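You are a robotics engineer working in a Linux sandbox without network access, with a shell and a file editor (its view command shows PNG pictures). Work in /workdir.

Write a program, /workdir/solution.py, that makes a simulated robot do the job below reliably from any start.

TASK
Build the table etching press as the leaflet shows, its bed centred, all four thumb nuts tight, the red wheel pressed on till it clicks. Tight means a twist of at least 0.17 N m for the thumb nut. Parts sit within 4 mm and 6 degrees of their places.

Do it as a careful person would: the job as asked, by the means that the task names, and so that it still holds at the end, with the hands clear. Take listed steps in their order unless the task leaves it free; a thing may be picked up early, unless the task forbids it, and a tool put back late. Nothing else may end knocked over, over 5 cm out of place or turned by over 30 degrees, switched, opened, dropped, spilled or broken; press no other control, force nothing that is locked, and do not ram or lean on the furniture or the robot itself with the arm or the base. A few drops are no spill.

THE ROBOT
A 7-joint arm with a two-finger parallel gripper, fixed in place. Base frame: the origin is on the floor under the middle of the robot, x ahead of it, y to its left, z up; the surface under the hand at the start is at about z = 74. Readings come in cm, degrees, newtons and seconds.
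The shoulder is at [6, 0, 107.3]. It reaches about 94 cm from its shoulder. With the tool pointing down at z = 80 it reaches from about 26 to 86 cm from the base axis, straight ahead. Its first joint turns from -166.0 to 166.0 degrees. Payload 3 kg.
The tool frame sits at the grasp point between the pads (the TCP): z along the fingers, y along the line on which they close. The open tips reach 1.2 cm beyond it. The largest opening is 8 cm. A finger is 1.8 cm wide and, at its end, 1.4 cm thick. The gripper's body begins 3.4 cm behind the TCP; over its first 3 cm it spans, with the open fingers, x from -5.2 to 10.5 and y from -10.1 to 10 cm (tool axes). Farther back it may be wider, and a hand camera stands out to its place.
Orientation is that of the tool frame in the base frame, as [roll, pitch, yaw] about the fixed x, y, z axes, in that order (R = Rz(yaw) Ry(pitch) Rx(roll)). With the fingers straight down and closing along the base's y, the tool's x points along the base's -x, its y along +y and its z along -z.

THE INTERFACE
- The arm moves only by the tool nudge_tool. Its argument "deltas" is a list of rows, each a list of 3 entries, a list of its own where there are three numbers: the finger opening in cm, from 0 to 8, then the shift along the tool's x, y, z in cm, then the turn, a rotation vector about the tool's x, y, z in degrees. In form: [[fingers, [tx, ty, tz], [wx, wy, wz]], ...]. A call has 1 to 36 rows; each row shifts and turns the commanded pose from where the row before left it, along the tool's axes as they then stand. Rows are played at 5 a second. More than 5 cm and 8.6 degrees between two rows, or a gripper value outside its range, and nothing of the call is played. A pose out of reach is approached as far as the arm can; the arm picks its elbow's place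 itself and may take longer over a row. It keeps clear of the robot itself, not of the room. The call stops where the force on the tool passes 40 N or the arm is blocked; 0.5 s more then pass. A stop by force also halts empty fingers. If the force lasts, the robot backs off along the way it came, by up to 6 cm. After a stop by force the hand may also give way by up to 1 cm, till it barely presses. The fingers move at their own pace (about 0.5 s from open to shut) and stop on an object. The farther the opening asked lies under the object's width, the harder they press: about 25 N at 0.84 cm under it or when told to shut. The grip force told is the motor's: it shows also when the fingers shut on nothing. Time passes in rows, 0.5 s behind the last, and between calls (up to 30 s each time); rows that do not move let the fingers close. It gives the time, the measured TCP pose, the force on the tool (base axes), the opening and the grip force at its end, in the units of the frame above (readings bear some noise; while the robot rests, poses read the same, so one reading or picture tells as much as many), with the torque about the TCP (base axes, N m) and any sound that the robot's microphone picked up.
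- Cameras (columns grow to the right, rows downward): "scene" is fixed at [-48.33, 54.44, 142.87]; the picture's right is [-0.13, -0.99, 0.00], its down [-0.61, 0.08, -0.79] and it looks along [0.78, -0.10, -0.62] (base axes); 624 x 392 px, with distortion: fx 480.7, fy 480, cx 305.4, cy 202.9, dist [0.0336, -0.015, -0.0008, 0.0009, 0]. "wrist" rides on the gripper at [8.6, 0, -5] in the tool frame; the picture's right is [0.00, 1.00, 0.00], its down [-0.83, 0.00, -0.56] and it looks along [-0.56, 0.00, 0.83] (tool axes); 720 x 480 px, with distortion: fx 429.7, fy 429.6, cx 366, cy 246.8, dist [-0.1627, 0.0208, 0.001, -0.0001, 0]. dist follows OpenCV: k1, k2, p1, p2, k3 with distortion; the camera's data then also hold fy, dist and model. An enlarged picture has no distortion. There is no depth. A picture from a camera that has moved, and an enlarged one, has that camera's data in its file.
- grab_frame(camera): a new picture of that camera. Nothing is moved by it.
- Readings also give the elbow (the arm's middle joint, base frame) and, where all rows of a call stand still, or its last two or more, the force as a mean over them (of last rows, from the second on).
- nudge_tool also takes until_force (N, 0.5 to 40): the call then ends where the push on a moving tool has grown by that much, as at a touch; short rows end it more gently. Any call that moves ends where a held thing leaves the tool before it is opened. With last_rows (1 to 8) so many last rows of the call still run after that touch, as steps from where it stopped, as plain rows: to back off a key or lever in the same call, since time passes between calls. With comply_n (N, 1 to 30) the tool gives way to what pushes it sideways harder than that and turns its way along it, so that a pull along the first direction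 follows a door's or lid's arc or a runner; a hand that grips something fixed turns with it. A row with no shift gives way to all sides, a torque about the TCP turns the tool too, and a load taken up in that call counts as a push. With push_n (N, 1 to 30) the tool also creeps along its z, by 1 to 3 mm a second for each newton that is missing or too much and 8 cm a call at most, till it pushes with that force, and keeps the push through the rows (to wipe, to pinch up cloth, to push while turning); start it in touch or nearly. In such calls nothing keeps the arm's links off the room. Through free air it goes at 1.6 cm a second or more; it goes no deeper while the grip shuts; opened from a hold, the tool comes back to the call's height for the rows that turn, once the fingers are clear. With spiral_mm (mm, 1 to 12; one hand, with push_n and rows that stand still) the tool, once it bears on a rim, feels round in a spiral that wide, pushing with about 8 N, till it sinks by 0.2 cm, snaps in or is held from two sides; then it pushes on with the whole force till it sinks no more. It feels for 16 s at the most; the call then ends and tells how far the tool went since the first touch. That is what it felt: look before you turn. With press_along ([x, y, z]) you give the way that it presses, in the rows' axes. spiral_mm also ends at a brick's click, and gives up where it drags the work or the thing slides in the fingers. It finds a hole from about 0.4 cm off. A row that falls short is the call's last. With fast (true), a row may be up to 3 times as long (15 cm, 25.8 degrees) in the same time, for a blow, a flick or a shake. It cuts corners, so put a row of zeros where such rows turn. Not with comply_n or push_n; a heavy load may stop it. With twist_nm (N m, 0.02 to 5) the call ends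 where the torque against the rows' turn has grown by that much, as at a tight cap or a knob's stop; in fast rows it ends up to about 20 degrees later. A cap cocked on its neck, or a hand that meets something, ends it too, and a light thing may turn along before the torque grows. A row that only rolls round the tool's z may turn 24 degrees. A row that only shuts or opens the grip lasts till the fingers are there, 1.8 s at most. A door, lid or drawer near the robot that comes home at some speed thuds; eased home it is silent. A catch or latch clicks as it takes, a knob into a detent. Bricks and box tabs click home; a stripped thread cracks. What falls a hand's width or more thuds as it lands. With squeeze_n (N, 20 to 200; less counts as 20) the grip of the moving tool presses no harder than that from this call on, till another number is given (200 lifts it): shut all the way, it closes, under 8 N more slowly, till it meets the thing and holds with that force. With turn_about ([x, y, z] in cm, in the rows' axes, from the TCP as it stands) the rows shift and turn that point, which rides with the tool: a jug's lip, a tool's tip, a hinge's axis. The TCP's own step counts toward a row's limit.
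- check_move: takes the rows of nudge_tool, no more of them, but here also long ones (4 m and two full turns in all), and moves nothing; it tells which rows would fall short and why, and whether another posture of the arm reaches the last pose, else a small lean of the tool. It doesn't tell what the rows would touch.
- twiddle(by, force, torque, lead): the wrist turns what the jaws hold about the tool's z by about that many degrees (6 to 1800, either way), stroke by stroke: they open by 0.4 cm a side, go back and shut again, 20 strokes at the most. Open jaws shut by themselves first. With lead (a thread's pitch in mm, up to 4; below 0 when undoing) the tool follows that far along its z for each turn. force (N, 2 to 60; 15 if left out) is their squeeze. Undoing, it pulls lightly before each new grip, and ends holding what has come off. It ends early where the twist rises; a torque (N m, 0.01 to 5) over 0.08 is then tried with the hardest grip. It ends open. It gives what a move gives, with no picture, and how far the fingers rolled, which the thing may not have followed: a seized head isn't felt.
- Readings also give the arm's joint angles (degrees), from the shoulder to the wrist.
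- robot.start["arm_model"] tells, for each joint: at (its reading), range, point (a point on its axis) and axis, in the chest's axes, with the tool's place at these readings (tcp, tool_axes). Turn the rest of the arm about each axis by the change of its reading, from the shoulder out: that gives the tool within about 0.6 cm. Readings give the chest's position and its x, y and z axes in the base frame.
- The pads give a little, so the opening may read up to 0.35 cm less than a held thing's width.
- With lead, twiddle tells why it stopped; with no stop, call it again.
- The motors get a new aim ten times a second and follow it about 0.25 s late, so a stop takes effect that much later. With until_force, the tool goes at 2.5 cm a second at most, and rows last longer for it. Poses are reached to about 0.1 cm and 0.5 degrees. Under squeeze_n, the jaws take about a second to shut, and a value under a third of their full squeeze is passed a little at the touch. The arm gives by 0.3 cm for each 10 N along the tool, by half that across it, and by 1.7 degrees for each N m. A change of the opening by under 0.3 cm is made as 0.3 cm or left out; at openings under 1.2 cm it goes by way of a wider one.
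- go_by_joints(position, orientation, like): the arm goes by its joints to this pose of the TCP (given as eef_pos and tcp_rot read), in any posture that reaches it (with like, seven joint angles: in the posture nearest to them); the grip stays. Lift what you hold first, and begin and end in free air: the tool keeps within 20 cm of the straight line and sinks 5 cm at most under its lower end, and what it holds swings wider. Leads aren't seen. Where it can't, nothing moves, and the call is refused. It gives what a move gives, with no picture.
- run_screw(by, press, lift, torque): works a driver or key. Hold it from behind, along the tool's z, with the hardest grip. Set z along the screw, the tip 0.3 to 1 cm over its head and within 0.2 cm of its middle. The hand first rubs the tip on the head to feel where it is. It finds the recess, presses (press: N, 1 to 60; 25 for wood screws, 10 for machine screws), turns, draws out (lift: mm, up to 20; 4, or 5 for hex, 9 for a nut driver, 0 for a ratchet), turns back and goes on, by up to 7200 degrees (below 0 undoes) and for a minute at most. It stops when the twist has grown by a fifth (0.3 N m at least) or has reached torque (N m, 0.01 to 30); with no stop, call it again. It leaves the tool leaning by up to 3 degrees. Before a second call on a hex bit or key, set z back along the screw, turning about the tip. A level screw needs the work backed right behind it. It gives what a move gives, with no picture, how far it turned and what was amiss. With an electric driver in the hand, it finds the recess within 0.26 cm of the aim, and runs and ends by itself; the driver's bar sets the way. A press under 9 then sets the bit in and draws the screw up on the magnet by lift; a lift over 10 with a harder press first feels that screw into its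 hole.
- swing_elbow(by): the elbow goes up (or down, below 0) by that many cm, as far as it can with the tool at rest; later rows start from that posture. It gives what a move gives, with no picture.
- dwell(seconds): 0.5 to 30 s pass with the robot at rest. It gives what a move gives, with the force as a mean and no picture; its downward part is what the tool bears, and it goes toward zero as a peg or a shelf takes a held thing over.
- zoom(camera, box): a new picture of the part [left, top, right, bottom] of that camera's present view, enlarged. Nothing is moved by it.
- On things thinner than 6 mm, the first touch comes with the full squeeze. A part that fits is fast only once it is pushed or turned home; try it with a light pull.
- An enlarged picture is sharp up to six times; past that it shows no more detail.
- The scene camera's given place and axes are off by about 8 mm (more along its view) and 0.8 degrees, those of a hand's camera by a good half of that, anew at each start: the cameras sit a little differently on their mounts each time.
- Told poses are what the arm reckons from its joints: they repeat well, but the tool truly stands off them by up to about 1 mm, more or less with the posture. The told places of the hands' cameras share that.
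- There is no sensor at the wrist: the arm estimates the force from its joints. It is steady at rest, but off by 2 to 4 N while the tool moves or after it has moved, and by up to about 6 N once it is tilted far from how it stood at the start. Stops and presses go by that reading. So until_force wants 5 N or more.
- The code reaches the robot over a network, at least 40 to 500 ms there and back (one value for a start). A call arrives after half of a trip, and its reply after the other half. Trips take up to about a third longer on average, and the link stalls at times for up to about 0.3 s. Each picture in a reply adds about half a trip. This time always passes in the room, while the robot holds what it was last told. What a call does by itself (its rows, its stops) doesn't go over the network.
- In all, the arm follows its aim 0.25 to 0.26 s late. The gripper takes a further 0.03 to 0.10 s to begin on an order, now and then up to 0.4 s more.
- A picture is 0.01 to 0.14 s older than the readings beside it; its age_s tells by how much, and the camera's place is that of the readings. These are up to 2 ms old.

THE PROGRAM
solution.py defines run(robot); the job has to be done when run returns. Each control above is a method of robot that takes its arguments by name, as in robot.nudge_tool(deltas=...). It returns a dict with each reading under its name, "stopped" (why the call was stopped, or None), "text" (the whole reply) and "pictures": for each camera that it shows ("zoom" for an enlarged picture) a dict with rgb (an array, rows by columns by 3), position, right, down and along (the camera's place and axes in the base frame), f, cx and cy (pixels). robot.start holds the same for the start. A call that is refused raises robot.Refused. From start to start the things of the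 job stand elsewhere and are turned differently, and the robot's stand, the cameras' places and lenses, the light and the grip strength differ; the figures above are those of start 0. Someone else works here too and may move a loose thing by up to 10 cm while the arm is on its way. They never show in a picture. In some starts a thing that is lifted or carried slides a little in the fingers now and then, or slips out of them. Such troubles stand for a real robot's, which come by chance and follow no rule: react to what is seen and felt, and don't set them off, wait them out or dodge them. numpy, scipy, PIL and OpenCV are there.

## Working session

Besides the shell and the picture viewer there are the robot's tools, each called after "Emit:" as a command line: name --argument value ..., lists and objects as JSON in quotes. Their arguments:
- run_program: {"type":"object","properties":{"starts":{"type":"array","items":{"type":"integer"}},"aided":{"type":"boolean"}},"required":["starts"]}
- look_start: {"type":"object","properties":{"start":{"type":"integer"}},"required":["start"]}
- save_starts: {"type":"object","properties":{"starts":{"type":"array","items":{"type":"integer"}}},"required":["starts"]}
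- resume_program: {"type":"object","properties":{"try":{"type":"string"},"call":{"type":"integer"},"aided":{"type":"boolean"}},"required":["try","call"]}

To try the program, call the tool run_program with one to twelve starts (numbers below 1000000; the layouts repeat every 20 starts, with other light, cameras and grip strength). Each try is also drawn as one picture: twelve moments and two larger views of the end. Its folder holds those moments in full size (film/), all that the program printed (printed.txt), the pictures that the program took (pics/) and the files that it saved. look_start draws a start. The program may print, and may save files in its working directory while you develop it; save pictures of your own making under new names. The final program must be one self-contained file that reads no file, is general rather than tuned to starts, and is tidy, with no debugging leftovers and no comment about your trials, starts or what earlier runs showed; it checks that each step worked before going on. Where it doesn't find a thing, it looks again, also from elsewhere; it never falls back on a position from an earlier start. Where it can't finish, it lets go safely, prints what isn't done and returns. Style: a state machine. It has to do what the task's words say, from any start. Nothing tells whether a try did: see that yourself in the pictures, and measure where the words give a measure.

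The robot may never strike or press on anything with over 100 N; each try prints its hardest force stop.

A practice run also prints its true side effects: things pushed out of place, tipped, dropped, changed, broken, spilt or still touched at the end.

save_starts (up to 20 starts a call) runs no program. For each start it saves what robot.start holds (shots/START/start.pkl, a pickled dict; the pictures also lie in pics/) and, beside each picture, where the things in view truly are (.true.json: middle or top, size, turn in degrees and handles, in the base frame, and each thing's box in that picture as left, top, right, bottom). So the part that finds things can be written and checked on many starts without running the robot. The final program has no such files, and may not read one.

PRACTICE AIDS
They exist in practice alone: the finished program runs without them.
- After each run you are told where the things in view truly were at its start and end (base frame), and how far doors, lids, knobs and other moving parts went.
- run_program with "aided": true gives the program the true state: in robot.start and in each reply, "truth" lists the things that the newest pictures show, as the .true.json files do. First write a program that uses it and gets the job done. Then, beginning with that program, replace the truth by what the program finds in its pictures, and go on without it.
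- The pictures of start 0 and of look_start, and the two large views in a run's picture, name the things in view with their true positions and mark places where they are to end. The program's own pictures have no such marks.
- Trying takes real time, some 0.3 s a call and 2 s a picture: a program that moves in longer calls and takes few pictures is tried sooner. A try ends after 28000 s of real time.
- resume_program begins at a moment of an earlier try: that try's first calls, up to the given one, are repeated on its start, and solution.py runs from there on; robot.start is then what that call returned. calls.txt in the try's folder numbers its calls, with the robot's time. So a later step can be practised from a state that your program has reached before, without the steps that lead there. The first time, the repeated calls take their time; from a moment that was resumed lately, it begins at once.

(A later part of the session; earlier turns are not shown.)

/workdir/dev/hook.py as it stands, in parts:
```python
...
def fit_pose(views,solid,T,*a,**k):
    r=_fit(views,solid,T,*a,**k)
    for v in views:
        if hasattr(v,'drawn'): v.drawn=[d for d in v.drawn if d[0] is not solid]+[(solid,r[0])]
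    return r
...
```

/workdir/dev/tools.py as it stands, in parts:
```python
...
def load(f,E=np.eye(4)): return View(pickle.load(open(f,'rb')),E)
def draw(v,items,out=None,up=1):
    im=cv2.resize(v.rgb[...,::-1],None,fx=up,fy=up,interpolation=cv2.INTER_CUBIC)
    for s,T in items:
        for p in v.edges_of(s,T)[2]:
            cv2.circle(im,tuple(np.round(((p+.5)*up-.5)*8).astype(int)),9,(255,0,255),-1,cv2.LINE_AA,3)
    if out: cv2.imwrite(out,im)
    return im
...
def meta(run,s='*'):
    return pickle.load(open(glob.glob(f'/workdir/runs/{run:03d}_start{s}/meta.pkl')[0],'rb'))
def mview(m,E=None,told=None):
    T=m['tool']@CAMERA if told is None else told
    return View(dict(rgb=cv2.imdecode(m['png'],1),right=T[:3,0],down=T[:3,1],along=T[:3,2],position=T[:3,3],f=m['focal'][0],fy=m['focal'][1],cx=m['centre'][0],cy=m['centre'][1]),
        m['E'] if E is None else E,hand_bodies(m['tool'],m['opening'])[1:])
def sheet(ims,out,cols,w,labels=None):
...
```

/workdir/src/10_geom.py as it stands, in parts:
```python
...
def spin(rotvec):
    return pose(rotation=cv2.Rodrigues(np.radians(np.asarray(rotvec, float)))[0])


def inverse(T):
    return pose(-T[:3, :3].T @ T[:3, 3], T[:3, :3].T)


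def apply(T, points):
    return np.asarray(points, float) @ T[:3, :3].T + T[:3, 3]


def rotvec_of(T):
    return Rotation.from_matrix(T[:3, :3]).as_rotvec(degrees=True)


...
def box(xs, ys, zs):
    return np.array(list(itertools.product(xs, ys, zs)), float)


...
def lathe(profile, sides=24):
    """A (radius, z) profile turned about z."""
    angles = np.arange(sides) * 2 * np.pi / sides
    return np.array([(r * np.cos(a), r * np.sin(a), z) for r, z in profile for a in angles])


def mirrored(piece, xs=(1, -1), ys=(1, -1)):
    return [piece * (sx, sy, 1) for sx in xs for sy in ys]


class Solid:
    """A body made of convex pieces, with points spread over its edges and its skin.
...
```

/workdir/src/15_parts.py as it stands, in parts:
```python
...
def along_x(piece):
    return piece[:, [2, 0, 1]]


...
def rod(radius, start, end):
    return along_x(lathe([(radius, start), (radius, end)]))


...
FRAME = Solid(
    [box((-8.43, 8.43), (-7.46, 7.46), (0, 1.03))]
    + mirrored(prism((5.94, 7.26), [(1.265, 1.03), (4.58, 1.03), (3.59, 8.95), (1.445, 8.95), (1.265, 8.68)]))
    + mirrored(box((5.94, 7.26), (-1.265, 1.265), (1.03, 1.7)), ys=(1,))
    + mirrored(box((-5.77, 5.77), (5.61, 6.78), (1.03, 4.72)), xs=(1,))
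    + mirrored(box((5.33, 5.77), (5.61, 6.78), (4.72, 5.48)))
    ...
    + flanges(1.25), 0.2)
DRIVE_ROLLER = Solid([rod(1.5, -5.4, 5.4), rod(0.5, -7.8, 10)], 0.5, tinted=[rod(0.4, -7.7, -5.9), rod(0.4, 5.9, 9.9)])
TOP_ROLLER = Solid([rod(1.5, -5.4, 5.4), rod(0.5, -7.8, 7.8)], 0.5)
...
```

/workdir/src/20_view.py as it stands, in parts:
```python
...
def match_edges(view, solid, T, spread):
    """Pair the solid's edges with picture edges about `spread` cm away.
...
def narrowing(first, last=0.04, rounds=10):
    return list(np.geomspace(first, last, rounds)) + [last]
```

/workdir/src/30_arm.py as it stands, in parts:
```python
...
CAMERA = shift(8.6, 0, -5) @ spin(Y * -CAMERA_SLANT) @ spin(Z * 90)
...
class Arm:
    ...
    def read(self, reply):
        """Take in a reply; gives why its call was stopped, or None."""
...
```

View /workdir/my/a.jpg

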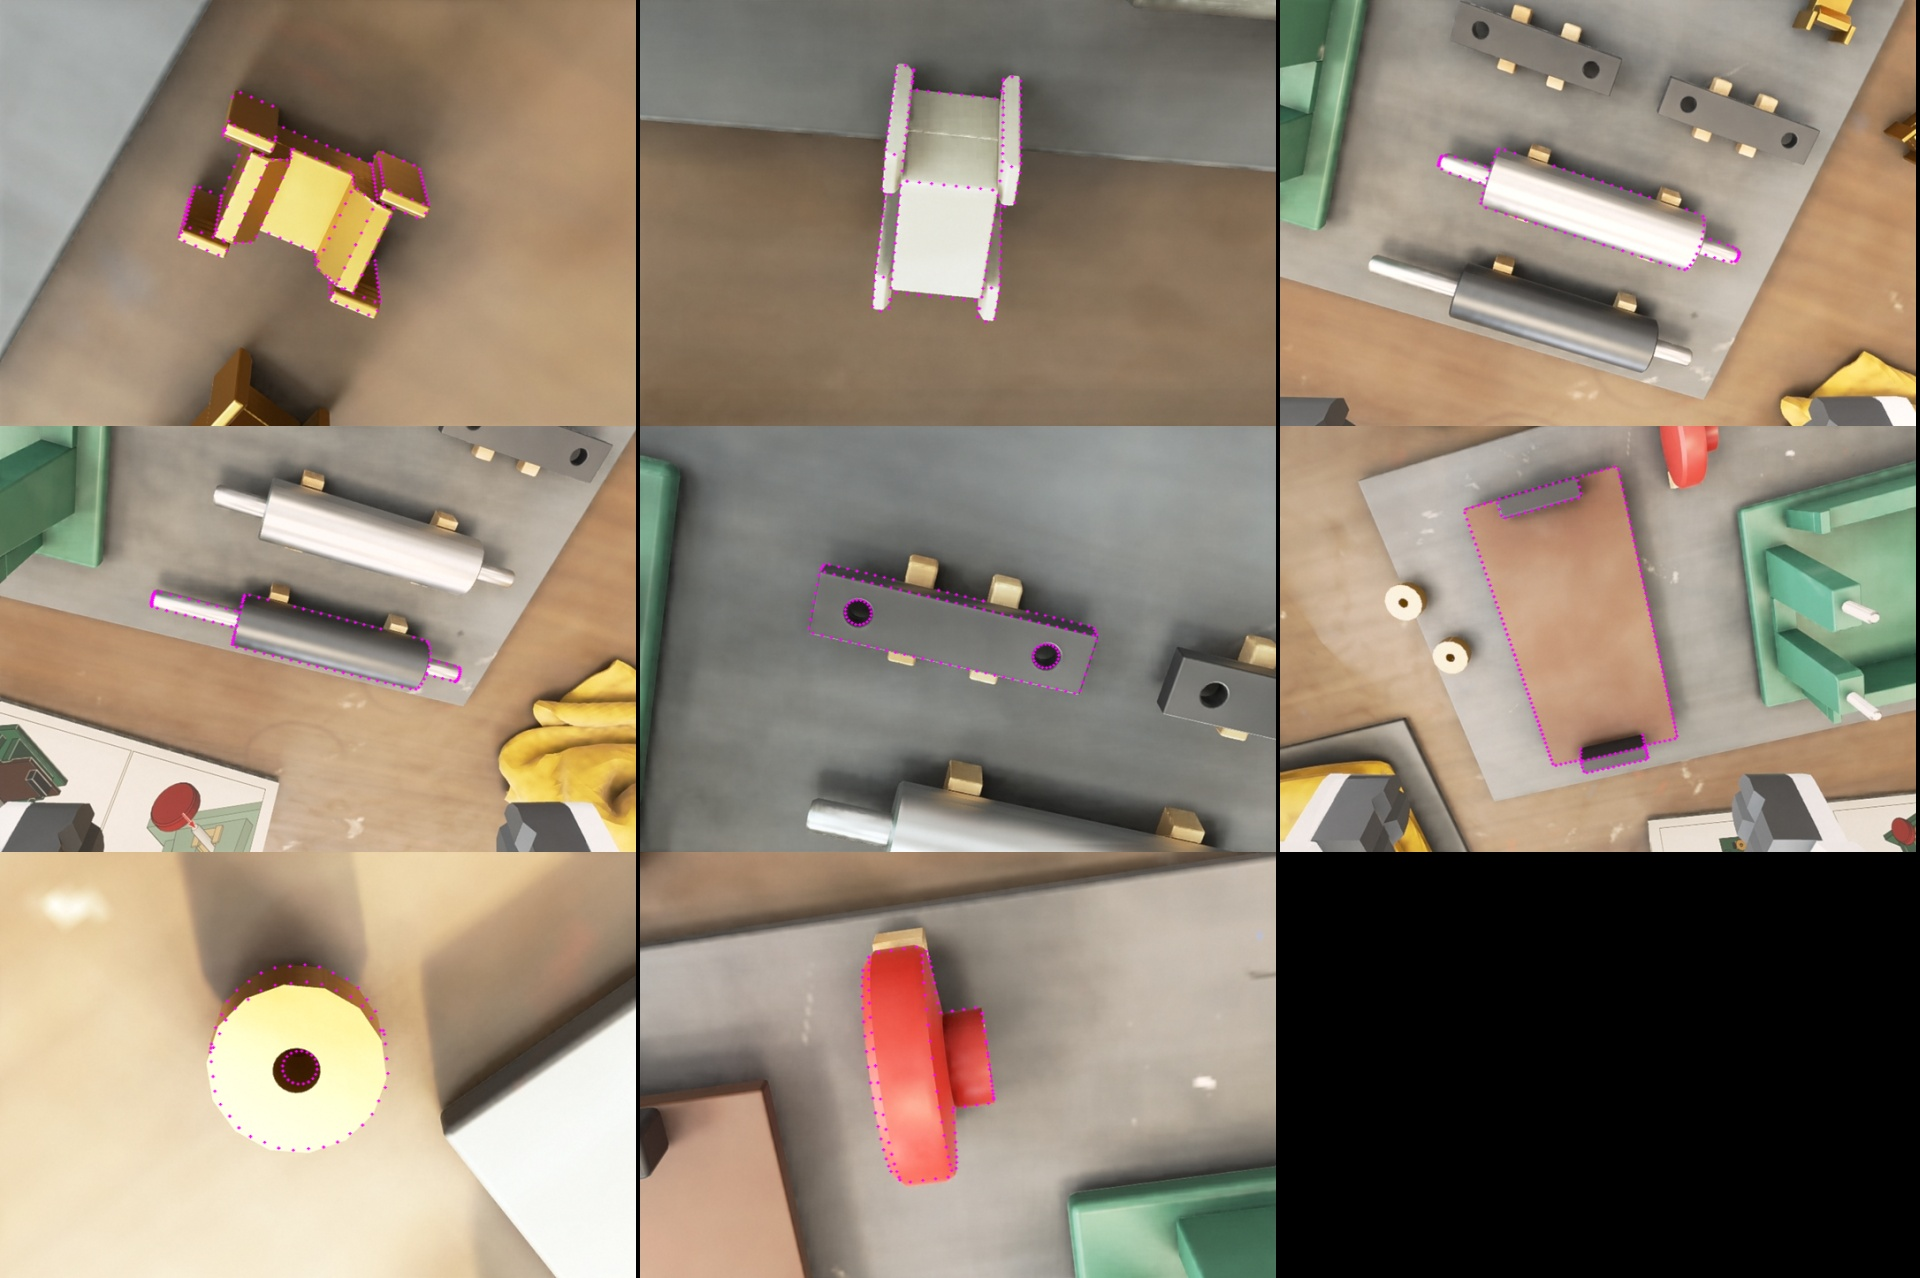

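```bash
cd /workdir && python3 - <<'EOF'
s=open('src/15_parts.py').read()
a=s.index('DRIVE_ROLLER ='); 
s=s[:a]+'''DRIVE_ROLLER = Solid([rod(1.49, -5.38, 5.38), rod(0.46, -7.78, 9.98)], 0.5,
                     tinted=[rod(0.4, -7.7, -5.9), rod(0.4, 5.9, 9.9)])
TOP_ROLLER = Solid([rod(1.49, -5.35, 5.35), rod(0.45, -7.78, 7.78)], 0.5)
BED = Solid([box((-4.96, 4.96), (-9.96, 9.96), (-1.3, -0.55))]
            + mirrored(box((-2.43, 2.43), (8.84, 9.95), (-0.55, 1.24)), xs=(1,)), 0.4)
YOKE = Solid([box((-0.88, 0.88), (-3.79, 3.79), (-0.39, 0.39))], 0.25,
             rims=[(np.array([0, y, 0.39 * side]), 0.36, side) for y in (-2.6, 2.6) for side in (-1, 1)],
             tinted=[lathe([(0.25, 0.39)]) + y * Y for y in (-2.6, 2.6)])
NUT = Solid([apply(spin(Z * 15), lathe([(radius, -0.22), (radius, end)], 12))
             for radius, end in ((1.26, 0.76), (0.7, -0.75))], 0.2,
            rims=[(0.76 * side * Z, 0.31, side) for side in (-1, 1)])
WHEEL = Solid([along_x(lathe([(2.47, -0.22), (2.65, -0.07), (2.65, 1.04), (2.47, 1.21)])),
               rod(1.1, -1.2, -0.22)], 0.3)


'''
open('src/15_parts.py','w').write(s)
EOF
grep -h "^==\|END\|stop:" runs/009_start2/printed.txt | cut -c1-150 | head -48; python3 -c "
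import pickle,glob
s=pickle.load(open(glob.glob('/workdir/shots/2/start.pkl')[0],'rb')); print(s['arm_model']['range']); print(s.keys())"; grep -h -B1 -A3 "thud" runs/011_start2/printed.txt | cut -c1-220| head -20
```

```text
== find_press call 0 pic 0 t=0 real=0 
== survey call 14 pic 7 t=18 real=19 
== choose call 67 pic 27 t=111 real=123 
== locate call 67 pic 27 t=111 real=124 bronze bearing [-35.    -9.92  -0.17] tilt 0
== take call 72 pic 28 t=119 real=132 bronze bearing [-34.94 -10.01   0.1 ] tilt 0
== fit call 82 pic 31 t=136 real=148 bronze bearing [-35.05 -10.05   3.91] tilt 1
   [call 90 nudge_tool] stop: stopped in row 8: the force on the tool changed by as much as was asked; the commanded pose now lies on the row's line, 
== check call 93 pic 34 t=151 real=172 bronze bearing [-6.5   0.    2.65] tilt 0
== choose call 97 pic 36 t=159 real=178 
== locate call 97 pic 36 t=159 real=178 bronze bearing [-36.41  -4.89  -0.16] tilt 0
== take call 101 pic 37 t=168 real=186 bronze bearing [-36.33  -5.     0.08] tilt 1
== fit call 111 pic 40 t=188 real=200 bronze bearing [-36.32  -4.98   4.2 ] tilt 1
   [call 112 nudge_tool] stop: stopped in row 1: the held thing left the tool; the commanded pose is now the measured one 
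END calls 112 pics 40 t 188.7 real 201
[[-164.0, 164.0], [-99.0, 99.0], [-164.0, 164.0], [6.0, 174.0], [-164.0, 164.0], [-33.0, 179.0], [-209.0, 119.0]]
dict_keys(['stopped', 'text', 'time_s', 'eef_pos', 'tcp_rot', 'ft_force', 'ft_torque', 'opening', 'grip_force', 'joint angles', 'elbow', 'chest position', 'chest axes', 'pictures', 'arm_model'])
== fit call 232 pic 82 t=391 real=279 nylon bearing [-23.83 -18.08   4.2 ] tilt 0
   [call 234 go_by_joints] stop: the held thing left the tool; the commanded pose is now the measured one ['heard: thud']
a move was stopped: the held thing left the tool; the commanded pose is now the measured one
== recover call 234 pic 82 t=395 real=284 nylon bearing [-23.83 -18.08   4.2 ] tilt 0
The nylon bearing is not where it was; looking for it.
--
   held pic 158 0.78 like 0.70 at [-0.06  0.01  1.08] moved [-0.01 -0.    0.01] [-0.1 -0.2 -1.1] open 2.24 grip 41.6
   [call 455 twiddle] stop: the grip shut on nothing ['heard: thud']
time_s: 1005.5
eef_pos: [52.66, 40.74, 85.95]
tcp_rot: [179.3, -0.7, -85.4]
--
chest axes: [[1.0, 0.0, 0.0], [0.0, 1.0, 0.0], [0.0, 0.0, 1.0]]
heard: thud
stops so far: 1, the hardest at 48 N
fingers rolled: 120.0
strokes: 2
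```

```bash
cd /workdir && grep -h "inserted" runs/011_start2/printed.txt | cut -c1-330 | head -4; cat > dev/t6.py <<'EOF'
exec(open('/workdir/dev/tools.py').read())
A=meta(8,12);M=[m for m in A if m['name'][:3]=='cal']
ims=[]
for nm in('FE','FE2'):
    _,F,E=pickle.load(open(f'dev/{nm}.pkl','rb'))[12]
    vs=[mview(m,E) for m in M]
    print(np.array([match_edges(v,FRAME,F,.07)[3].mean() for v in vs]))
for v,m in zip(vs,M):
    T,sc=fit_pose([v],FRAME,F,narrowing(.3)); print((inverse(F)@T)[:3,3],rotvec_of(inverse(F)@T),round(sc,2))
print(M[0].keys())
sheet([draw(vs[i],[(FRAME,F)]) for i in(0,1,2,4)],'my/a.jpg',2,720)
EOF
python3 dev/t6.py
```

```text
inserted None left 4.08 short 3.9 [-0.1  9.   4.4]
inserted stopped in row 29: the force on the tool changed by as much as was asked; the commanded pose now lies on the row's line, as far along as the tool got left 1.23 short 0.0 [ 0.7  1.  -1.7]
inserted None left 0.3 short 0.0 [-1.   2.5  9.2]
inserted stopped in row 13: the force on the tool changed by as much as was asked; the commanded pose now lies on the row's line, as far along as the tool got left 1.06 short 0.0 [-0.3  2.4 -3.6]
[0.622 0.672 0.634 0.568 0.388 0.648 0.653 0.637 0.547]
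[0.555 0.495 0.584 0.681 0.396 0.644 0.679 0.56  0.65 ]
[ 0.024 -0.061 -0.035] [-0.171 -0.117  0.09 ] 0.59
[-0.076  0.006 -0.027] [-0.045 -0.112  0.088] 0.65
[0.016 0.054 0.011] [ 0.128 -0.14  -0.073] 0.6
[ 0.024  0.025 -0.017] [ 0.168 -0.152  0.082] 0.68
[0.148 0.015 0.   ] [ 0.093 -0.184 -0.289] 0.65
[ 0.025 -0.03  -0.044] [ 0.04  -0.299  0.198] 0.62
[-0.047 -0.045  0.056] [-0.068  0.099  0.045] 0.63
[ 0.076 -0.05  -0.042] [-0.162 -0.334  0.03 ] 0.61
[ 0.051  0.021 -0.008] [ 0.037 -0.297  0.123] 0.58
dict_keys(['name', 'told', 'focal', 'centre', 'tool', 'aim', 'opening', 'joints', 'E', 'png', 'F', 'target'])
```

View /workdir/my/a.jpg

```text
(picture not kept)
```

```bash
cd /workdir && grep -n "hover\|SIDES\|seats" src/40_kinds.py && python3 - <<'EOF'
exec(open('/workdir/dev/tools.py').read())
A=meta(8,12)
for m in A[:10]:
    d=inverse(m['tool']@CAMERA)@m['told']; a=inverse(m['aim'])@m['tool']
    print(m['name'],d[:3,3],rotvec_of(d),a[:3,3],rotvec_of(a),m['joints'].round())
EOF
```

```text
36:    seats: list          # where the parts of this kind end up
40:    hover: float         # how far from its seat it is still clear of the press
62:BRONZE_BEARINGS = Kind("bronze bearing", BRONZE, brassy, [(x, 0, 2.8) for x in SIDES], BEARING_UPS,
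63:                       turns_about(Z, 2), bearing_grips(0.6), hover=7.8, slide=4.6)
65:                   grips(Y, 3.0, [(x, 0, 0) for x in (-1.3, 1.3)], (0, -10, 10)), hover=7.0, round=True)
67:                 grips(Y, 1.2, [(0, -9.4, 0.6)], (0,)), hover=7.0)
69:                     grips(Y, 3.0, [(0, 0, 0)], (0, -10, 10)), hover=3.2, round=True)
70:NYLON_BEARINGS = Kind("nylon bearing", NYLON, white, [(x, 0, 7.6) for x in SIDES], BEARING_UPS,
71:                      turns_about(Z, 2), bearing_grips(0.95), hover=3.3, slide=1.4)
72:YOKES = Kind("yoke", YOKE, dark, [(x, 0, 9.4) for x in SIDES], [(Z, 180)],
73:             turns_about(Z, 2) + [spin(X * 180), spin(Y * 180)], grips(X, 1.8, [(0, 0, 0.68)], (0,)), hover=2.7)
75:                  turns_about(Z, 12), grips(X, 2.415, [(0, 0, 0.25)], range(0, 181, 10), back=0.35), hover=1.9)
77:                 grips(Y, 5.38, [(0.48, 0, 0)], range(-90, 91, 10)), hover=2.8, round=True)
first [0. 0. 0.] [0. 0. 0.] [-0.071  0.065 -0.002] [-0.227 -0.     0.076] [55. 33.  1. 72.  3. 93.  9.]
cal0 [0. 0. 0.] [0. 0. 0.] [ 0.066  0.01  -0.045] [-0.199  0.    -0.181] [ 50.  22.   2. 107.  -1.  52. -62.]
cal1 [0. 0. 0.] [0. 0. 0.] [0.024 0.038 0.023] [0.005 0.    0.019] [ 60.   2.  -3. 137.  -6.  28.  18.]
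cal2 [0. 0. 0.] [0. 0. 0.] [-0.006  0.027  0.034] [-0.    -0.1    0.119] [ 58.  24.   1. 104.  -0.  52.  84.]
cal3 [0. 0. 0.] [0. 0. 0.] [-0.008  0.018 -0.014] [-0.008 -0.2    0.018] [ 48.  22.   1. 108.  31.  48.  83.]
cal4 [0. 0. 0.] [0. 0. 0.] [0.021 0.009 0.003] [-0.058 -0.2    0.104] [ 52.  58.   3.  44.   2. 106.  10.]
cal5 [0. 0. 0.] [0. 0. 0.] [ 0.002 -0.025  0.002] [ 0.3    0.1   -0.081] [ 48.  27.   1. 105.  -1.  49.   5.]
cal6 [0. 0. 0.] [0. 0. 0.] [ 0.01   0.029 -0.028] [0.099 0.1   0.119] [60. 31.  1. 99. -1. 51. 16.]
cal7 [0. 0. 0.] [0. 0. 0.] [ 0.001 -0.014  0.012] [-0.    -0.2    0.119] [ 46.  27.   4. 106.  -2.  48. -84.]
cal8 [0. 0. 0.] [0. 0. 0.] [ 0.003 -0.062  0.002] [ 0.1   -0.2    0.019] [ 60.  30.  -0. 100.   0.  50. 106.]
```

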